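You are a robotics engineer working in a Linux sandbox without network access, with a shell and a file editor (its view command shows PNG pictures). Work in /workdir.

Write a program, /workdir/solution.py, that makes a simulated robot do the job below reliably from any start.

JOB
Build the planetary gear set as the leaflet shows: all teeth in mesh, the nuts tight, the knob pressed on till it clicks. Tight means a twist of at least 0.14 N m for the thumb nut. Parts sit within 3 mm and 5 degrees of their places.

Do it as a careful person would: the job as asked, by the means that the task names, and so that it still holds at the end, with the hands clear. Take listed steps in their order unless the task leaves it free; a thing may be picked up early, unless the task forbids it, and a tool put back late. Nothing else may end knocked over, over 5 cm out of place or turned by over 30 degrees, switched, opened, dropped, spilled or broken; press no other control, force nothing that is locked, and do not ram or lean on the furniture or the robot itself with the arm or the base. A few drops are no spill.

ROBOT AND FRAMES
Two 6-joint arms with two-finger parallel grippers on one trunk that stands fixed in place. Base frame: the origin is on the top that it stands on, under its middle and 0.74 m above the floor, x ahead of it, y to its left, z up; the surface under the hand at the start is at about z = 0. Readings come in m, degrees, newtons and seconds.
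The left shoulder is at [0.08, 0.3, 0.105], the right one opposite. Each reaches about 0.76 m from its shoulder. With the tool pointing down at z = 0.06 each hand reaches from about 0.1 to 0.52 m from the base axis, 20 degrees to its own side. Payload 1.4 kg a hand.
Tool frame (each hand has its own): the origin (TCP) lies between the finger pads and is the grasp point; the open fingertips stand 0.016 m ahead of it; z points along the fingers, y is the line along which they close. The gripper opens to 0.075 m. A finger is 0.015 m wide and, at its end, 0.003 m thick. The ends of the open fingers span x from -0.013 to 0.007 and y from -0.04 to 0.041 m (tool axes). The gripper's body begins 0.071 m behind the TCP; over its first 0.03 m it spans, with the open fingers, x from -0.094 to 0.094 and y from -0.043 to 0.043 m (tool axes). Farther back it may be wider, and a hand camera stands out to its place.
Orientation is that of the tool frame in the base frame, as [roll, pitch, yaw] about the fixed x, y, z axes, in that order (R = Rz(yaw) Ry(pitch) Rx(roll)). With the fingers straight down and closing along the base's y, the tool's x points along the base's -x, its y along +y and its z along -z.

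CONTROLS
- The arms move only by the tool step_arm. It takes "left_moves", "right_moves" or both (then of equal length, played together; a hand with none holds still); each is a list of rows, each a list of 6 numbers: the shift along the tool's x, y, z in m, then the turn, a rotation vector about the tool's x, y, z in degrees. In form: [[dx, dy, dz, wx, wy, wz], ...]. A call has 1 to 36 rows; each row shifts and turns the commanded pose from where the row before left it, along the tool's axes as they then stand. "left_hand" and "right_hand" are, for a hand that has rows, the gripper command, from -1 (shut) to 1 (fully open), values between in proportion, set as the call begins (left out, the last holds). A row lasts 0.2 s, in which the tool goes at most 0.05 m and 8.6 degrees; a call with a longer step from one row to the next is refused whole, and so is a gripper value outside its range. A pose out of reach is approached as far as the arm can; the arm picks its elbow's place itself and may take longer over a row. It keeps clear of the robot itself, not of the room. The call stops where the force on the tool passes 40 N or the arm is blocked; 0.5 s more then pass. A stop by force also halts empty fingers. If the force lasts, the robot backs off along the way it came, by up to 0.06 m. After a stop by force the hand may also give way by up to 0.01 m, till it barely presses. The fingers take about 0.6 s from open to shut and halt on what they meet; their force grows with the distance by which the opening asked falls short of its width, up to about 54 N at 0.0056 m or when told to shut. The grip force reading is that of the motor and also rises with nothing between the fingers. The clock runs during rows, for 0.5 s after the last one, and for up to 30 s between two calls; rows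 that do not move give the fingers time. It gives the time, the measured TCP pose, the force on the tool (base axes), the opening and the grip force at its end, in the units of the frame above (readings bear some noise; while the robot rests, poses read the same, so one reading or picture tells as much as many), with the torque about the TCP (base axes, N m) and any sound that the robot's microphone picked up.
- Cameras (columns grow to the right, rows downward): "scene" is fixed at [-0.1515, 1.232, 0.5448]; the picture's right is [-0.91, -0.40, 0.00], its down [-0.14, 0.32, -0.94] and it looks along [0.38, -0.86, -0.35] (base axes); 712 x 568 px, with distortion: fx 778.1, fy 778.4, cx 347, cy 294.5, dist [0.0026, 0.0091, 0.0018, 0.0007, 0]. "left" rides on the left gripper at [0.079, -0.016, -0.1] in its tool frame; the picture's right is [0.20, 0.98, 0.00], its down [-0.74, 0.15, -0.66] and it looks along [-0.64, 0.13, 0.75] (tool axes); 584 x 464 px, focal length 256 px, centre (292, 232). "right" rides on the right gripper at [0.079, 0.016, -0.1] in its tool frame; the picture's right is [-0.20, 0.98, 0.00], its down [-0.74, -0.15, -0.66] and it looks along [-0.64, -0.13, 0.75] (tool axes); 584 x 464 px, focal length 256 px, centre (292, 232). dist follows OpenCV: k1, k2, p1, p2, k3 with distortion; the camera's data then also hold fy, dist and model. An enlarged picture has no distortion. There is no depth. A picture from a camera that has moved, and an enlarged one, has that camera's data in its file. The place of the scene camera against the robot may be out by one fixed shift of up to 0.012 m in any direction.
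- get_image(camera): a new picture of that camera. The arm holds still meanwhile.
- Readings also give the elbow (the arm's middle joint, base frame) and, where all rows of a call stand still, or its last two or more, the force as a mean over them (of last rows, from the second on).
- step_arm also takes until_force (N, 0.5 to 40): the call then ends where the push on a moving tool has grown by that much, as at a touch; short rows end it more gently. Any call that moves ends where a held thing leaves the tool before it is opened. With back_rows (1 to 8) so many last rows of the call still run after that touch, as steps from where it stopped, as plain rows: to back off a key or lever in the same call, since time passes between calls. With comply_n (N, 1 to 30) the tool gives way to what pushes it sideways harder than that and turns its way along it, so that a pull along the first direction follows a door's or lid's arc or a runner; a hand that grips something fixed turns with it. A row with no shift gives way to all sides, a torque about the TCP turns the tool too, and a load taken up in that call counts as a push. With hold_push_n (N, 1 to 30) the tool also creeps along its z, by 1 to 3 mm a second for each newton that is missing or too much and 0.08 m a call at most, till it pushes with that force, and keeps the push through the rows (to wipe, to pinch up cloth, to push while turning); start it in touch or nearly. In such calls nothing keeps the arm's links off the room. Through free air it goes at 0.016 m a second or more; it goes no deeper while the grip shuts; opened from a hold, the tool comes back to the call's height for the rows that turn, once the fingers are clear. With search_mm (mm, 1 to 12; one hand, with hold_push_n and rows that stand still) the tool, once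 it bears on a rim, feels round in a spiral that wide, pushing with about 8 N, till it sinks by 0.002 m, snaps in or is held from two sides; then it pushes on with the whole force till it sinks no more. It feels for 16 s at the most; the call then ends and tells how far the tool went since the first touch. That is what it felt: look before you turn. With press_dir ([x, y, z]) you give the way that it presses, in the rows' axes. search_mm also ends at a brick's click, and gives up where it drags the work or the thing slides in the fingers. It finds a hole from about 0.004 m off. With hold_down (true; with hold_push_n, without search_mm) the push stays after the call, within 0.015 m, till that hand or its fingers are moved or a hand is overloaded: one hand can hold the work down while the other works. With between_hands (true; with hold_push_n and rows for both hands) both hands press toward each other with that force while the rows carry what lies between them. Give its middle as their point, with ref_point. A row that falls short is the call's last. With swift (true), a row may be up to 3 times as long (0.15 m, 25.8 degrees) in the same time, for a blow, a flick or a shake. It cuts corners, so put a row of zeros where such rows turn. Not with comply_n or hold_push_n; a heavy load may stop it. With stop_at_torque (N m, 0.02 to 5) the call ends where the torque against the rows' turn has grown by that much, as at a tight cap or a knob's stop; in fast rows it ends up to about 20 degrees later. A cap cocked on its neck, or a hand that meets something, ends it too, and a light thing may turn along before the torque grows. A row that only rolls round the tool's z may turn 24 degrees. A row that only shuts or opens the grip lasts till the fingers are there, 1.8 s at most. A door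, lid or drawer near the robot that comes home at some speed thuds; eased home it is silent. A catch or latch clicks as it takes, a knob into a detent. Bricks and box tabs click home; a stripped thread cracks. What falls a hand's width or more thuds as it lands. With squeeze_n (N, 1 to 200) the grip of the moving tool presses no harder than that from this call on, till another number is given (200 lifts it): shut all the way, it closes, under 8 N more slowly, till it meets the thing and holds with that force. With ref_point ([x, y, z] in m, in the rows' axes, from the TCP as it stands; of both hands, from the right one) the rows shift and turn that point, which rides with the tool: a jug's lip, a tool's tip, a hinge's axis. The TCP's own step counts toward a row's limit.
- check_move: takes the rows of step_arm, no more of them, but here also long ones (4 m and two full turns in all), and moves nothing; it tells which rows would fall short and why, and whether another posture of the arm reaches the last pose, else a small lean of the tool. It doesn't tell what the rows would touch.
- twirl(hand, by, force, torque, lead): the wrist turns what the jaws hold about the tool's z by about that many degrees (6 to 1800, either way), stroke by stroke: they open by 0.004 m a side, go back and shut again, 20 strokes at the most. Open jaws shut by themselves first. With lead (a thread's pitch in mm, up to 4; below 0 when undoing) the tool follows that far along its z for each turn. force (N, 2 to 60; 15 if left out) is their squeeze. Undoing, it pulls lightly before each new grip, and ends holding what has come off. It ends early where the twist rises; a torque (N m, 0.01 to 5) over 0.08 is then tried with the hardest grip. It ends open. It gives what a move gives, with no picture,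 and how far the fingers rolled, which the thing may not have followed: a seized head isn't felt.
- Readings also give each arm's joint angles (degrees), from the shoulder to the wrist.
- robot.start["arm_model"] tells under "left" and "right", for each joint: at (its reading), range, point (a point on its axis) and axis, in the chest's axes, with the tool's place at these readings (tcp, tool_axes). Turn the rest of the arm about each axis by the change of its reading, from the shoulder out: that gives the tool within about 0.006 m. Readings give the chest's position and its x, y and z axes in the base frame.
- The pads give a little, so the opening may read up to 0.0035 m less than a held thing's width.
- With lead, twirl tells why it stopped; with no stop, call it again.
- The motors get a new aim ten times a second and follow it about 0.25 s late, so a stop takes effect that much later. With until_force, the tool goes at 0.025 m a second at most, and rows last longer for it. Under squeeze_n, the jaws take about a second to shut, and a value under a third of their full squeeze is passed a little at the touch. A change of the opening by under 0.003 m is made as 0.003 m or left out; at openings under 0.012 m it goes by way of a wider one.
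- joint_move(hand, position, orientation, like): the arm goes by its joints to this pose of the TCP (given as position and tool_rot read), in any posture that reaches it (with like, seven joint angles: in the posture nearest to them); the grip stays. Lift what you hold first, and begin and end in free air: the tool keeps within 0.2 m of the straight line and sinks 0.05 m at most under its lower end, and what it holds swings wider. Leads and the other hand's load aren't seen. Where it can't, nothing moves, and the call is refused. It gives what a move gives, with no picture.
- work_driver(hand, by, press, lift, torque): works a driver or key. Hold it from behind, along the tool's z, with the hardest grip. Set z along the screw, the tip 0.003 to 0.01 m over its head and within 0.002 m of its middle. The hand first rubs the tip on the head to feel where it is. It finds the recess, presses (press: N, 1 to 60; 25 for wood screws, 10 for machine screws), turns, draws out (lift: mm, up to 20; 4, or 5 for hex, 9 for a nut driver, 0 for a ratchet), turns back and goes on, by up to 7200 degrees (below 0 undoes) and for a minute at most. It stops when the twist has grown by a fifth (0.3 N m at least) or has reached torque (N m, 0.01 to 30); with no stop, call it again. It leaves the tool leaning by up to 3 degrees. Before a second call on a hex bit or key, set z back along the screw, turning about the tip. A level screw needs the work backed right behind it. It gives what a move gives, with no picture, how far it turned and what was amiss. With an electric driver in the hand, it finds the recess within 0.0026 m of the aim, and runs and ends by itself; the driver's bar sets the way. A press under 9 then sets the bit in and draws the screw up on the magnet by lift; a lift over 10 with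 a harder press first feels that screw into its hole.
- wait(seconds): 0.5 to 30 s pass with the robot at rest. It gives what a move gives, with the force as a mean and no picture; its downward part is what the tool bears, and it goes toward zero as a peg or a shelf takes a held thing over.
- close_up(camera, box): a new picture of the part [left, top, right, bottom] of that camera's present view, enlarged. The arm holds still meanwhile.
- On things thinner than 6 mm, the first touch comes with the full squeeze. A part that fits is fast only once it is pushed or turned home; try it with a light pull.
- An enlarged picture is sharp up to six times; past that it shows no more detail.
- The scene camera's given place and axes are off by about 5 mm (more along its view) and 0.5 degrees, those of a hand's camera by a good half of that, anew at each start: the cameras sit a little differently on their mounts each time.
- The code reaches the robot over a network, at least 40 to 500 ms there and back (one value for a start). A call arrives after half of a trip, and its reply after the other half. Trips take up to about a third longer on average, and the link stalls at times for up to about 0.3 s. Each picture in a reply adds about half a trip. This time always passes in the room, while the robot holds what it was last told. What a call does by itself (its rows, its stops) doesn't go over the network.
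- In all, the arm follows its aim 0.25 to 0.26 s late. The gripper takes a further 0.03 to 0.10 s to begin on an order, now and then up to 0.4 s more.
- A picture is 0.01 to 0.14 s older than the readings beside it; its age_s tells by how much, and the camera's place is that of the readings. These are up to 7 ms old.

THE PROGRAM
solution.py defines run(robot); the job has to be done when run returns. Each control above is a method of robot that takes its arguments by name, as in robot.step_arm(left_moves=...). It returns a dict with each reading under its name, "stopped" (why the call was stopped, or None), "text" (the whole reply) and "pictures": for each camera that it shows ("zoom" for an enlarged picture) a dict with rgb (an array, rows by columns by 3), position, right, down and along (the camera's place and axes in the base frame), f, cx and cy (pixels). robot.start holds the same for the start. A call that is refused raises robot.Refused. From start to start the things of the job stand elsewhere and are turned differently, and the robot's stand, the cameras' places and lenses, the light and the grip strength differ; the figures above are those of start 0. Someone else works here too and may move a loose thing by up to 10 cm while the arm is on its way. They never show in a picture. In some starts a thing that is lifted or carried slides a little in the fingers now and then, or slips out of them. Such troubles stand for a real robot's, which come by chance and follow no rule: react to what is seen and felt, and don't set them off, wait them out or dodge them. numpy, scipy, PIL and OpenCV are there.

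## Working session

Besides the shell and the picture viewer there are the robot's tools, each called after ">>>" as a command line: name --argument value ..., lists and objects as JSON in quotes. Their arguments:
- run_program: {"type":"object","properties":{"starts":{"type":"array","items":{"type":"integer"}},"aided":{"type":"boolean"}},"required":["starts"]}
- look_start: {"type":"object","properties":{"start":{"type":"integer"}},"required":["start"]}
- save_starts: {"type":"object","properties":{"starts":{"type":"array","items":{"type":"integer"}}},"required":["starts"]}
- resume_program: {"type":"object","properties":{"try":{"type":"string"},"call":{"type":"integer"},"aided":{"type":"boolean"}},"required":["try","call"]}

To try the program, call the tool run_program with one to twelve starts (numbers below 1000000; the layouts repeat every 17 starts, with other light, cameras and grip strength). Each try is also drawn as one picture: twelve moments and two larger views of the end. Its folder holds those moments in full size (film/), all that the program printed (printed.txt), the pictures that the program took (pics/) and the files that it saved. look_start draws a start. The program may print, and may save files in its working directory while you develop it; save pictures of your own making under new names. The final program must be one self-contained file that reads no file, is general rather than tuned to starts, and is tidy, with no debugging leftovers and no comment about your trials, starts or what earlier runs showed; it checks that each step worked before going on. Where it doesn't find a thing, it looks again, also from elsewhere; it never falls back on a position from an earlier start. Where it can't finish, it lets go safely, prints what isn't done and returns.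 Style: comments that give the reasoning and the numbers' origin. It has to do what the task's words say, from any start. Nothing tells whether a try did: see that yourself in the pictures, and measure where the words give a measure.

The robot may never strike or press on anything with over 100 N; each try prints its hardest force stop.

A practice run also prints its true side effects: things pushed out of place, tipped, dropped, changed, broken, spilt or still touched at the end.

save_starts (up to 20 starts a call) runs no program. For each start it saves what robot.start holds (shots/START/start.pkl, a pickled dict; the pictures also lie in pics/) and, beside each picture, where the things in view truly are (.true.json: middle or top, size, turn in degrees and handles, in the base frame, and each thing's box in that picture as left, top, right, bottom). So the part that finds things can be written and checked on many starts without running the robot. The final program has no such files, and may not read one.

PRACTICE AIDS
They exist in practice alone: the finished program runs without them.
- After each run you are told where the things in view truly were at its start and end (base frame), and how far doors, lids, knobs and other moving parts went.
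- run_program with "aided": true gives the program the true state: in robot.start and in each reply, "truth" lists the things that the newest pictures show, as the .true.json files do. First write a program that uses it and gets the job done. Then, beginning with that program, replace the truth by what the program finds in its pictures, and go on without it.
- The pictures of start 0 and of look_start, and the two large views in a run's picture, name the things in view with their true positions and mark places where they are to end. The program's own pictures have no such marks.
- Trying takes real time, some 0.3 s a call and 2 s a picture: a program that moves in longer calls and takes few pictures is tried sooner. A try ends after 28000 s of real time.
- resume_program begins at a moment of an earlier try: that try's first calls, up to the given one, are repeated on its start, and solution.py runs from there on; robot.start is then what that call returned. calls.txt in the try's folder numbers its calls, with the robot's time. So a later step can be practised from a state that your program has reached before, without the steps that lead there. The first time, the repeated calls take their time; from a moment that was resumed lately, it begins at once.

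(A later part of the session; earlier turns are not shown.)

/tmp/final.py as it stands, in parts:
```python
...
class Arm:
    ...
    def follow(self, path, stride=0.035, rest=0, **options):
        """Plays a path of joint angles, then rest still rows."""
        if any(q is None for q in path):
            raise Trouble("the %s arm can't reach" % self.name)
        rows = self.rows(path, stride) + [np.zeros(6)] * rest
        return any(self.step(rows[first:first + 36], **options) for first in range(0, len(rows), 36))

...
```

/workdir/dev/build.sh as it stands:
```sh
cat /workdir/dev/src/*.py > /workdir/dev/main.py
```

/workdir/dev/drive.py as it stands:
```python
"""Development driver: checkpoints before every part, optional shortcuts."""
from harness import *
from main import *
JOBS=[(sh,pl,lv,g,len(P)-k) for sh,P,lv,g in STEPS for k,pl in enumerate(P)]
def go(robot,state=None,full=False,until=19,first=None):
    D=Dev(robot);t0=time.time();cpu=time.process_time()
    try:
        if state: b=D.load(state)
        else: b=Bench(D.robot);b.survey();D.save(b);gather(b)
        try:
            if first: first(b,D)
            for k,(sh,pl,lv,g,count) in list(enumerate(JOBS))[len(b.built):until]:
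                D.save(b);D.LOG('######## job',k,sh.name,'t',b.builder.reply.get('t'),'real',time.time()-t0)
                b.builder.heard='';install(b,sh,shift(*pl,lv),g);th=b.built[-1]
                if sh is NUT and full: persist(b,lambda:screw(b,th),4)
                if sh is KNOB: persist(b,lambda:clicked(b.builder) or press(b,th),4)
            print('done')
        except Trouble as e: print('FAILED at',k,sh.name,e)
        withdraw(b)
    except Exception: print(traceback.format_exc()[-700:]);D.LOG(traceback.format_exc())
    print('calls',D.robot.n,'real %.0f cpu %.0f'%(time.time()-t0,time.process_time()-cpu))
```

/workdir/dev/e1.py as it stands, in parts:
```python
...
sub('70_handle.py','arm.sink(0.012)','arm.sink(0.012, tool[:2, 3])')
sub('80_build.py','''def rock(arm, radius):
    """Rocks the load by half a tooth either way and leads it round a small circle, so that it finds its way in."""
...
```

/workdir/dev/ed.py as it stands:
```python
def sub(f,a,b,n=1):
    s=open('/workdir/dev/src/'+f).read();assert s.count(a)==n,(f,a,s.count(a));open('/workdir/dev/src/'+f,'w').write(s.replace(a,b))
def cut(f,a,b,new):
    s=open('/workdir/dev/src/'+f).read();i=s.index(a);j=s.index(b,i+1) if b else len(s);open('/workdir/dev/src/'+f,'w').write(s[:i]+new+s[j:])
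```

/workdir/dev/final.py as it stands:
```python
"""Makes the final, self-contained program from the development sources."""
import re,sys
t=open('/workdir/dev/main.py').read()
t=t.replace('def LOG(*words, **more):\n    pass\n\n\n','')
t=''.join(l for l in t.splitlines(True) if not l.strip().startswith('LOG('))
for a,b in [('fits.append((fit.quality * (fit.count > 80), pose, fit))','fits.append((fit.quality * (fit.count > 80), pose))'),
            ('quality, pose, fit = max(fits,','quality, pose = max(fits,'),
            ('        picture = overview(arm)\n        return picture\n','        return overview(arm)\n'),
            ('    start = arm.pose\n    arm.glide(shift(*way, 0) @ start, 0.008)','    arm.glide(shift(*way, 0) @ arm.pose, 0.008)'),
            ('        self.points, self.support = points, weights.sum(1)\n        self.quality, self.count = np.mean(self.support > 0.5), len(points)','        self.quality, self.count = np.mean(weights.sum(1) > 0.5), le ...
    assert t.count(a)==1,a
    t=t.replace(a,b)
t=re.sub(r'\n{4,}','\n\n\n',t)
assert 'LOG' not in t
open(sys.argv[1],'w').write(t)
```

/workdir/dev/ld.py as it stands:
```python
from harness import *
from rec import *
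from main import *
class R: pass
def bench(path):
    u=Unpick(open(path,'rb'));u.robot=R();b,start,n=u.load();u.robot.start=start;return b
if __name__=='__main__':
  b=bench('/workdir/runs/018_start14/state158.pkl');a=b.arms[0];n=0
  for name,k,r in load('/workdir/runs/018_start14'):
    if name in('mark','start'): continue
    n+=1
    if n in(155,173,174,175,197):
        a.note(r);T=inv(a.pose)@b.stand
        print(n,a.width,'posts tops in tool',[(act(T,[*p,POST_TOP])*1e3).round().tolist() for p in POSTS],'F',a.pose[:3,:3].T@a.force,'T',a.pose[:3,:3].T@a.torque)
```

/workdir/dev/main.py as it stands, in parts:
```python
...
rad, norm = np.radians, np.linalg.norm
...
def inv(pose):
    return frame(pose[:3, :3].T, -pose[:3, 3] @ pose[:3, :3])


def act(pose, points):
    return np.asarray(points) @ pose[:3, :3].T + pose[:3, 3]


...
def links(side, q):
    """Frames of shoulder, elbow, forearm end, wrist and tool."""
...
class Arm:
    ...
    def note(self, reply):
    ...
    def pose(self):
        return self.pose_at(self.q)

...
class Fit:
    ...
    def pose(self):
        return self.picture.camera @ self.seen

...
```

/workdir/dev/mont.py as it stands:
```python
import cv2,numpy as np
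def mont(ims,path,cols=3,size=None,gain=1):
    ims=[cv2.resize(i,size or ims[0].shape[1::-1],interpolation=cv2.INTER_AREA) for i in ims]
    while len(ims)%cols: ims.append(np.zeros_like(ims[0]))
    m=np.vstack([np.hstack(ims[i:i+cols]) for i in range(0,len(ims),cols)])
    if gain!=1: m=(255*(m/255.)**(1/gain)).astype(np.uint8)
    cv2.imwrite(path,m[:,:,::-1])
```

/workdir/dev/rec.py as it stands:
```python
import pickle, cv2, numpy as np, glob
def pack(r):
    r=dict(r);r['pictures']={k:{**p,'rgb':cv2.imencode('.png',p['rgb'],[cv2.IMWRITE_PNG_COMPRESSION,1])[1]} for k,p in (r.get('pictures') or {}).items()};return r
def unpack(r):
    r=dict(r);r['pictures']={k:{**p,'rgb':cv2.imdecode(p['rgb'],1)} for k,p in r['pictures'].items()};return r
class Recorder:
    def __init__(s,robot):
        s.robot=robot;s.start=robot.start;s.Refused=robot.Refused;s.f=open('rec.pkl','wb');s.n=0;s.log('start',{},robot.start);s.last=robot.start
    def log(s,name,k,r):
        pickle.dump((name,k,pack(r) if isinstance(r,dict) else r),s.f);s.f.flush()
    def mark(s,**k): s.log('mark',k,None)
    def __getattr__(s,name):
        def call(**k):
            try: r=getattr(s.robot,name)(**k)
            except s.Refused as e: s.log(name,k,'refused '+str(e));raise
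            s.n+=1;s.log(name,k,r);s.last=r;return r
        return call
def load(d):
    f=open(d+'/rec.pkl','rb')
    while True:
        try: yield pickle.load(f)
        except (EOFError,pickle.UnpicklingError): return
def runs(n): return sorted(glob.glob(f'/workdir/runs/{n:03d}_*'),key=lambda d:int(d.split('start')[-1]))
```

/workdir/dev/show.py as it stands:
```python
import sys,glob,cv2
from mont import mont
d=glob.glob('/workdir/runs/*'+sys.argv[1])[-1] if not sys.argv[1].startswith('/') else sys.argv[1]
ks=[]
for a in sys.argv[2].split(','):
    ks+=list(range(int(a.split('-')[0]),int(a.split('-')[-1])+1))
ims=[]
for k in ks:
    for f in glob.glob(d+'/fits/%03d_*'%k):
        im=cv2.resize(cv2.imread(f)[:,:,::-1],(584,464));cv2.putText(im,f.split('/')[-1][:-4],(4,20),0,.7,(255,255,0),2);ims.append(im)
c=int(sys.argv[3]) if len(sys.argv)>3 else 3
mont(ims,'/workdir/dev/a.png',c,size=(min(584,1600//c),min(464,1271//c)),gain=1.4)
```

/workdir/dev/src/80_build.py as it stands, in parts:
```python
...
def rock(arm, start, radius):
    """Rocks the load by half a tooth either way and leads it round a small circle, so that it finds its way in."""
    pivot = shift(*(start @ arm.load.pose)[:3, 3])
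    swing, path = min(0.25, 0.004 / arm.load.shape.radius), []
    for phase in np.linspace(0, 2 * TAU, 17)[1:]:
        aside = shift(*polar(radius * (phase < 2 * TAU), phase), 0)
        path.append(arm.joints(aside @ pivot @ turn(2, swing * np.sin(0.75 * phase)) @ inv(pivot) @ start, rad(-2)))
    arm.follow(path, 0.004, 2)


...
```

```bash
cd /workdir/dev; python - <<'E'
import glob,cv2,json,os
from mont import mont
ims=[]
for d in sorted(glob.glob('/workdir/runs/039_*'))+['/workdir/runs/038_start125']:
    fs=sorted(glob.glob(d+'/pics/*_zoom.png'),key=lambda f:int(os.path.basename(f).split('_')[0]))
    f=[f for f in fs if json.load(open(f[:-4]+'.json'))['f']<900][-1]
    for g in (f,sorted(glob.glob(d+'/film/11_*'))[0]):
        im=cv2.imread(g)[:,:,::-1].copy();cv2.putText(im,d[-3:],(6,44),0,1.5,(255,255,0),3);ims.append(im)
mont(ims,'b.png',6,size=(266,212),gain=1.3)
E
cat pm.py sol_full.py
```

```text
import sys,glob,cv2,numpy as np
from mont import mont
d=glob.glob('/workdir/runs/*'+sys.argv[1])[-1];lo,hi=map(int,sys.argv[2:4])
fs=[f for f in sorted(glob.glob(d+'/pics/*zoom.png'),key=lambda f:int(f.split('/')[-1].split('_')[0])) if lo<=int(f.split('/')[-1].split('_')[0])<=hi]
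ims=[]
for f in fs:
    im=cv2.resize(cv2.imread(f)[:,:,::-1],(200,160),interpolation=cv2.INTER_AREA).copy();cv2.putText(im,f.split('/')[-1].split('_')[0],(3,14),0,.5,(0,255,0),1);ims.append(im)
mont(ims,'a.png',7);print(len(ims))
import sys
sys.path.insert(0,'/workdir/dev')
from drive import *
def run(robot): go(robot,full=True)
```

View /workdir/dev/b.png

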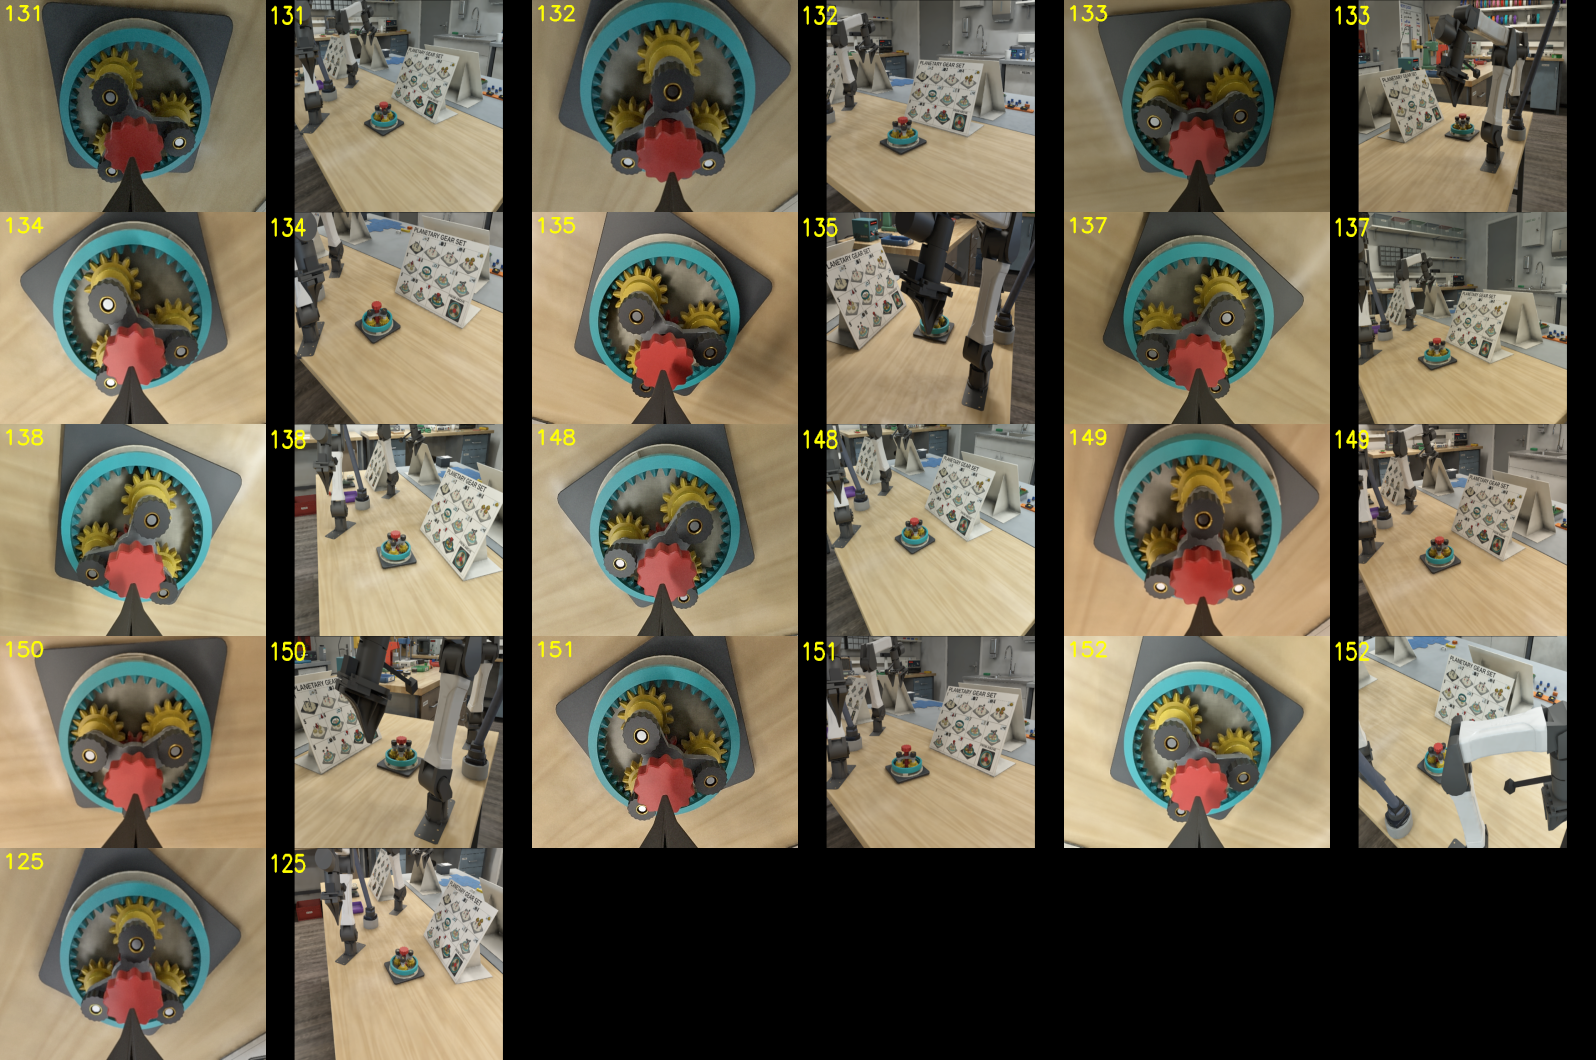

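```bash
cd /workdir; cmp solution.py dev/solution_038.py && sed 's/full=True/until=11/' dev/sol_full.py > solution.py; cat solution.py
```

```text
import sys
sys.path.insert(0,'/workdir/dev')
from drive import *
def run(robot): go(robot,until=11)
```

>>> run_program --starts '[120,121]' --aided true

```text
start 120: the program ran to its end; ended at 1020 s after 677 calls; force stops 0; side effects: none; picture: runs/040_start120/film.png
truly, at the start (base frame, m): gear stand middle [0.463, -0.307, 0.038], turned -46.0 degrees; sealed bearing middle [0.221, -0.179, 0.004], turned 16.0 degrees; planet gear middle [0.285, -0.241, 0.011], turned -33.0 degrees; sun gear middle [0.298, -0.126, 0.019], turned 164.0 degrees; long spacer middle [0.439, -0.12, 0.013], turned 83.0 degrees; short spacer middle [0.159, -0.271, 0.004], turned -176.0 degrees; sealed bearing middle [0.385, -0.078, 0.004], turned 89.0 degrees; ring gear middle [0.823, -0.399, 0.009], turned -176.0 degrees; planet gear middle [0.366, 0.089, 0.011], turned -140.0 degrees; long spacer middle [0.377, -0.387, 0.013], turned 61.0 degrees; short spacer middle [0.361, -0.253, 0.004], turned -8.0 degrees; sealed bearing middle [0.38, -0.157, 0.004], turned 13.0 degrees; planet gear middle [0.099, -0.134, 0.011], turned -143.0 degrees; long spacer middle [0.685, -0.431, 0.013], turned 170.0 degrees; carrier plate middle [0.287, -0.495, 0.004], turned 143.0 degrees; thumb nut middle [0.476, -0.478, 0.007], turned -177.0 degrees
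truly, at the end (base frame, m): gear stand middle [0.463, -0.307, 0.038], turned -46.0 degrees; sealed bearing middle [0.489, -0.282, 0.025], turned 70.0 degrees; planet gear middle [0.429, -0.297, 0.033], turned -35.0 degrees; sun gear middle [0.463, -0.307, 0.041], turned -116.0 degrees; long spacer middle [0.439, -0.12, 0.013], turned 83.0 degrees; sealed bearing middle [0.471, -0.342, 0.025], turned 22.0 degrees; ring gear middle [0.464, -0.307, 0.031], turned 167.0 degrees; planet gear middle [0.472, -0.343, 0.033], turned 148.0 degrees; long spacer middle [0.377, -0.387, 0.013], turned 61.0 degrees; sealed bearing middle [0.428, -0.297, 0.025], turned 51.0 degrees; planet gear middle [0.49, -0.282, 0.033], turned 144.0 degrees; long spacer middle [0.361, -0.43, 0.013], turned 140.0 degrees; carrier plate middle [0.287, -0.495, 0.004], turned 143.0 degrees; thumb nut middle [0.476, -0.478, 0.007], turned -177.0 degrees; thumb nut middle [0.615, -0.333, 0.007], turned -159.0 degrees; thumb nut middle [0.596, -0.222, 0.007], turned -146.0 degrees
done
calls 677 real 1188 cpu 150

start 121: the program ran to its end; ended at 790 s after 607 calls; force stops 0; side effects: none; picture: runs/040_start121/film.png
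truly, at the start (base frame, m): gear stand middle [0.446, -0.383, 0.038], turned -48.0 degrees; short spacer middle [0.331, -0.106, 0.004], turned -27.0 degrees; sealed bearing middle [0.356, -0.507, 0.004], turned -44.0 degrees; planet gear middle [0.12, -0.207, 0.011], turned 122.0 degrees; sun gear middle [0.211, -0.212, 0.019], turned -54.0 degrees; long spacer middle [0.273, -0.46, 0.013], turned -59.0 degrees; short spacer middle [0.377, -0.287, 0.004], turned -77.0 degrees; sealed bearing middle [0.193, -0.123, 0.004], turned -26.0 degrees; ring gear middle [0.615, -0.499, 0.009], turned -44.0 degrees; planet gear middle [0.302, 0.019, 0.011], turned -84.0 degrees; long spacer middle [0.319, -0.438, 0.013], turned 14.0 degrees; short spacer middle [0.558, -0.293, 0.004], turned -21.0 degrees; sealed bearing middle [0.466, -0.212, 0.004], turned -83.0 degrees; planet gear middle [0.304, -0.299, 0.011], turned 65.0 degrees; long spacer middle [0.452, -0.545, 0.013], turned 131.0 degrees; carrier plate middle [0.522, -0.678, 0.004], turned 150.0 degrees
truly, at the end (base frame, m): gear stand middle [0.446, -0.383, 0.038], turned -48.0 degrees; sealed bearing middle [0.412, -0.372, 0.025], turned 42.0 degrees; planet gear middle [0.412, -0.371, 0.033], turned 85.0 degrees; sun gear middle [0.446, -0.383, 0.041], turned -144.0 degrees; long spacer middle [0.273, -0.46, 0.013], turned -59.0 degrees; sealed bearing middle [0.473, -0.359, 0.025], turned 105.0 degrees; ring gear middle [0.446, -0.382, 0.031], turned 29.0 degrees; planet gear middle [0.453, -0.418, 0.033], turned -71.0 degrees; long spacer middle [0.319, -0.438, 0.013], turned 14.0 degrees; sealed bearing middle [0.453, -0.419, 0.025], turned -140.0 degrees; planet gear middle [0.473, -0.359, 0.033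], turned 59.0 degrees; long spacer middle [0.452, -0.545, 0.013], turned 131.0 degrees; carrier plate middle [0.522, -0.678, 0.004], turned 150.0 degrees; thumb nut middle [0.478, -0.601, 0.007], turned 30.0 degrees; thumb nut middle [0.627, -0.597, 0.007], turned 179.0 degrees; thumb nut middle [0.583, -0.338, 0.007], turned -74.0 degrees
Trying again: the short spacer lies badly in the fingers
Trying again: the planet gear lies badly in the fingers
Trying again: the right arm can't reach
Trying again: the right arm can't reach
done
calls 607 real 985 cpu 109
```

```bash
cd /workdir; cp dev/solution_038.py solution.py; for s in 120 121; do echo == $s; grep -v ' things ' runs/040_start$s/log.txt | grep -B7 -A3 TROUBLE | cut -c1-150; done
```

```text
== 120
== 121
242 ######## job 2 short spacer t 347 real 381
242 ==== pick short spacer right [ 551.8 -287.7] r 0.492 tilt 20
244 sight short spacer [2.3 0.  0.5] z 0.496 q0.95 n105 #43
246 sight short spacer [-0.4 -1.4 -0.4] z 0.122 q0.75 n105 #44
247 at grasp [ 0.5 -0.1 -0.1] [-0.3 -0.4  0.7]
248 closed 14.6 [ 0.8  0.1 -0.1] [-2.1  0.2  0. ]
250 held short spacer [-0.7 -0.4 -0.1] lean 1.18 slid 0.466 [-1.4 -0.4  0.9] 1.09 q0.44 n71 #45
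250 TROUBLE the short spacer lies badly in the fingers
251 ==== put down short spacer [ 360.  -240.    -0.1]
253 held short spacer [-0.8 -0.4  0.2] lean 3.94 slid 0.662 [-0.6 -0.4 -0. ] 4.37 q0.63 n71 #46
255   sink 18.8 owed 0.808 [-0.  -0.2  1. ]
--
378 ######## job 6 planet gear t 527 real 592
384 ==== pick planet gear right [ 109.8 -207.6] r 0.105 tilt 10
387 sight planet gear [ 1.6 -1.   2. ] z 1.98 q0.82 n308 #77
390 sight planet gear [ 0.  -0.1 -0.3] z 1.71 q0.84 n291 #78
391 at grasp [-0.6 -0.1  0.7] [0.4 0.1 0.7]
392 closed 27.7 [-0.5 -0.2  0.3] [0.3 0.5 0.8]
394 held planet gear [ 0.3 -1.5  0.4] lean 0.51 slid 0.162 [2.9 0.5 2.3] 2.29 q0.15 n252 #79
394 TROUBLE the planet gear lies badly in the fingers
395 ==== put down planet gear [ 300. -120.    0.]
398 held planet gear [ 0.4 -1.3  0.3] lean 0.406 slid 0.174 [3.  0.4 2.3] 1.5 q0.15 n250 #80
400   sink 25.6 owed 7.59 [1.7 0.5 7.7]
--
495 gate 46.5 [-0.1 -0.1 50.3] [ 0.1 -0.5  0.4]
496   sink 1.42 owed 2.42 [ 0.5 -0.3  0.9]
497   sink -1.88 owed 1.54 [-0.7 -0.1 -0.1]
499 stand [-0.1  0.3  0.4 -2.7 -1.4  1. ] q0.86 n360 #115
500 held sun gear [ 0. -0. -0.] lean 0.447 slid 0.871 [ 0. -0. -0.] 0.445 q0.87 n202 #116
505 gate 34 [-0.   0.4 38.2] [-1.2  0.2 -0.9]
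506   sink 9.48 owed 5.26 [1.3 0.1 3.7]
506 TROUBLE the right arm can't reach
508 ==== put down sun gear [ 340. -200.    0.]
510 held sun gear [-0.1 -0.1  0.2] lean 0.0954 slid 0.757 [-0.2 -0.1  0.3] 0.0827 q0.76 n202 #117
512   sink 19 owed 1 [-0.  -0.5  1.6]
--
524 held sun gear [ 0.3 -0.2  0. ] lean 0.713 slid 0.801 [ 0.3 -0.2 -0. ] 0.712 q0.80 n201 #120
526 stand [-0.2  0.6  0.3 -4.8 -2.2  1.7] q0.84 n428 #121
527 held sun gear [ 0.2 -0.  -0.2] lean 0.786 slid 0.892 [ 0.2 -0.  -0.3] 0.792 q0.89 n204 #122
529 stand [ 0.8 -1.2  0.2 -4.2 -2.2 -2.9] q0.87 n365 #123
530 held sun gear [-0. -0.  0.] lean 0.448 slid 0.877 [-0. -0.  0.] 0.447 q0.87 n204 #124
535 gate 46.5 [ 0.6  0.6 51.1] [ 0.  -0.5 -0.5]
536   sink 5.89 owed 6.89 [ 2.  -0.2  3.5]
536 TROUBLE the right arm can't reach
538 ==== put down sun gear [ 340. -200.    0.]
540 held sun gear [-0.2 -0.1  0.2] lean 0.34 slid 0.761 [-0.2 -0.1  0.2] 0.335 q0.76 n202 #125
542   sink 19.1 owed 1.1 [-0.4  0.1  2.4]
```

```bash
cd /workdir; cmp solution.py dev/solution_038.py && echo restored; grep -v ' things ' runs/040_start121/log.txt | sed -n '/^4[89][0-9] /,$p' | cut -c1-130 | grep -n 'pick\|gate\|sink\|rock\|TROUBLE\|seat' | head -40; cd dev; python show.py 040_start121 45,46,78,79,80,81 3
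```

```text
restored
9:495 gate 46.5 [-0.1 -0.1 50.3] [ 0.1 -0.5  0.4]
10:496   sink 1.42 owed 2.42 [ 0.5 -0.3  0.9]
11:497   sink -1.88 owed 1.54 [-0.7 -0.1 -0.1]
14:505 gate 34 [-0.   0.4 38.2] [-1.2  0.2 -0.9]
15:506   sink 9.48 owed 5.26 [1.3 0.1 3.7]
16:506 TROUBLE the right arm can't reach
19:512   sink 19 owed 1 [-0.  -0.5  1.6]
20:513   sink 18.2 owed 12.2 [ 3.4  0.6 10.2]
21:516 ==== pick sun gear right [ 340.  -198.4] r 0.298 tilt 0
31:535 gate 46.5 [ 0.6  0.6 51.1] [ 0.  -0.5 -0.5]
32:536   sink 5.89 owed 6.89 [ 2.  -0.2  3.5]
33:536 TROUBLE the right arm can't reach
36:542   sink 19.1 owed 1.1 [-0.4  0.1  2.4]
37:543   sink 18.9 owed 12.9 [ 2.5  0.6 10.8]
38:546 ==== pick sun gear right [ 339.3 -200.5] r 0.297 tilt 10
48:563 gate 46.5 [-0.  -0.3 49.6] [ 0.4 -1.  -0.7]
49:564   sink -0.111 owed 0.889 [ 2.6 -0.3 -0.1]
52:570 gate 34 [ 0.3  0.6 38.1] [ 1.4 -0.5 -0.2]
53:571   sink 7.59 owed 3.46 [ 1.5 -0.6  1.4]
54:572   sink -0.00527 owed 4.45 [0.3 0.1 2.8]
55:572 seat 22 [ 0.5  0.9 -0. ] [0.3 0.1 2.8] [-3.  5.  1.]
60:577 ==== pick ring gear right [158.4 -18.3] r 0.298 tilt 0
74:599 gate 34 [-0.1 -0.2 36.8] [-0.4  0.7 -1.1]
75:600   sink 5.82 owed 3.06 [ 1.9 -0.9  0.1]
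76:601   sink 0.408 owed 4.47 [-0.4  0.2  0.8]
77:601 seat 22 [ 0.1 -0.4  0.7] [-0.4  0.2  0.8] [-1.  4.  1.]
```

View /workdir/dev/a.png

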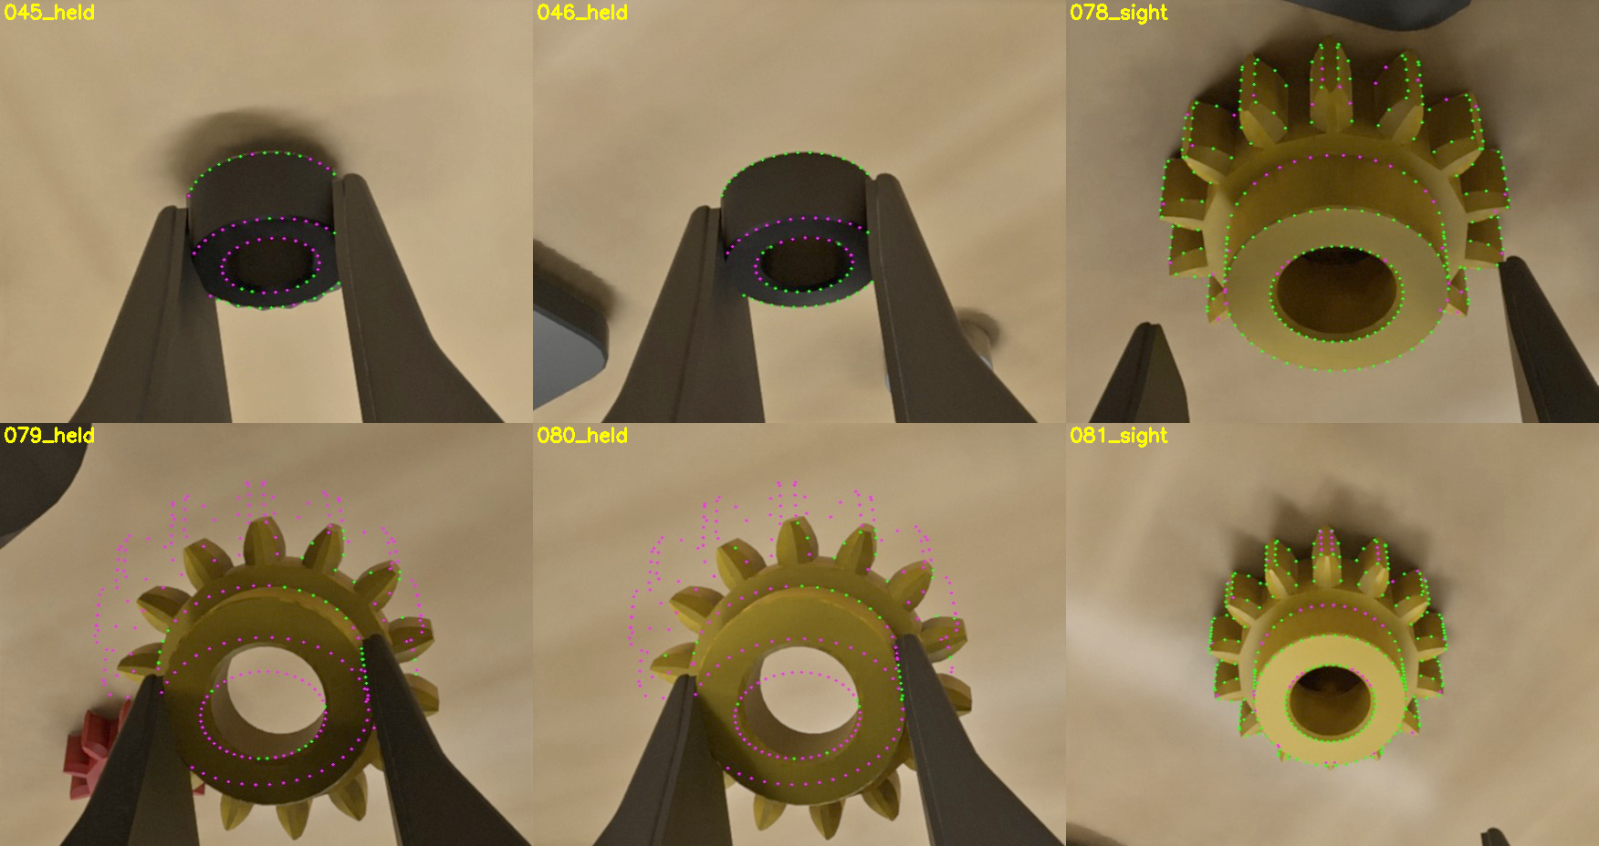

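```bash
cd /workdir/dev; cat > /tmp/q.py <<'E'
import sys;sys.path.insert(0,'/workdir/dev')
from ld import *
import glob
d='/workdir/runs/040_start121';b=bench(d+'/state378.pkl');a=b.builder
for n,(c,k,r) in enumerate(x for x in load(d) if x[0]!='mark'):
    if 389<=n<=395 and isinstance(r,dict) and 'right_position' in r:
        a.note(r);T=[t for t in r.get('truth',[]) if 'planet' in t['name']];T=sorted(T,key=lambda t:norm(np.array(t['centre'])-a.pose[:3,3]))[:1]
        print(n,c,(a.pose[:3,3]*1e3).round(),'x',a.pose[:3,0].round(2),'z',a.pose[:3,2].round(2),'q',np.degrees(a.q).round(),'w',a.width,a.force,[(t['centre'],t['tilt']) for t in T],len(k.get('right_moves',[])))
        if T:
            p=np.array(T[0]['centre']);F=links(a.side,a.q+a.offset);print('   in upper arm frame',(act(inv(F[0]),p)*1e3).round(),'r',norm(p[:2]-a.base).round(3))
E
python /tmp/q.py; ls ../runs/040_start121/pics | sed -n 1,3p; python pm.py 040_start121 378 396
```

```text
389 step_arm [ 109. -210.   47.] x [-0.85 -0.5  -0.18] z [ 0.16  0.09 -0.98] q [ 56. -39. 147.  62.  93.  28.] w 0.0414 [-0.7  0.1  0.4] [([0.12, -0.207, 0.011], 0)] 4
   in upper arm frame [  10.   -1. -130.] r 0.111
391 step_arm [ 110. -209.   33.] x [-0.85 -0.49 -0.18] z [ 0.16  0.09 -0.98] q [ 56. -39. 150.  59.  93.  28.] w 0.0414 [0.4 0.1 0.7] [([0.12, -0.207, 0.011], 0)] 5
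   in upper arm frame [  12.    0. -130.] r 0.111
392 step_arm [ 110. -209.   33.] x [-0.85 -0.49 -0.18] z [ 0.15  0.09 -0.98] q [ 55. -39. 150.  59.  92.  28.] w 0.0277 [0.27 0.47 0.78] [([0.12, -0.208, 0.011], 0)] 3
   in upper arm frame [  11.    0. -130.] r 0.11
393 step_arm [ 106. -211.   87.] x [-0.85 -0.49 -0.18] z [ 0.15  0.09 -0.98] q [ 56. -40. 138.  72.  92.  29.] w 0.0274 [-0.1 -0.5  0. ] [([0.119, -0.206, 0.065], 34)] 5
   in upper arm frame [ 44.   1. -89.] r 0.111
395 step_arm [ 105. -212.  134.] x [-0.85 -0.49 -0.18] z [ 0.15  0.09 -0.98] q [ 56. -38. 127.  81.  92.  29.] w 0.0274 [ 0.5 -1.4  0.6] [([0.118, -0.207, 0.113], 33)] 5
   in upper arm frame [ 75.   0. -49.] r 0.11
000_left.json
000_left.png
000_right.json
4
```

View /workdir/runs/040_start121/film.png

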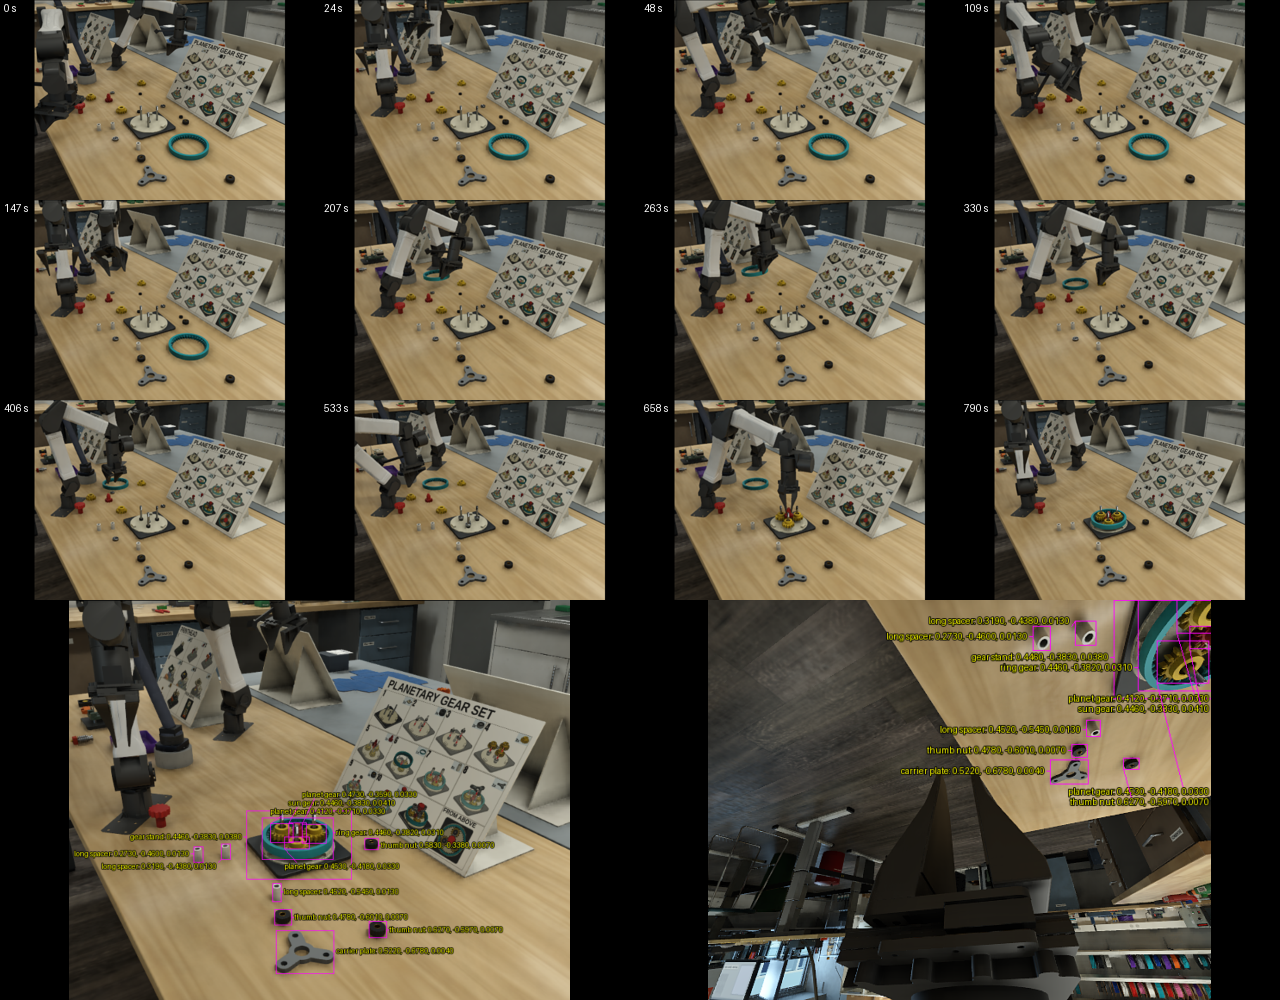

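```bash
cd /workdir/dev; cat > /tmp/e.py <<'E'
import sys;sys.path.insert(0,'/workdir/dev')
from ed import *
sub('80_build.py','''    arm.follow(path, 0.004, 2)
''','''    arm.follow([q for q in path if q is not None], 0.004, 2)  # near a joint's stop, a part of the swing has to do
''')
E
python /tmp/e.py; sh build.sh; python final.py /workdir/solution.py; python lint.py /workdir/solution.py; diff solution_038.py ../solution.py; cp ../solution.py solution_041.py
```

```text
undefined set()
attrs only stored set()
1789c1789
<     arm.follow(path, 0.004, 2)
---
>     arm.follow([q for q in path if q is not None], 0.004, 2)  # near a joint's stop, a part of the swing has to do
```

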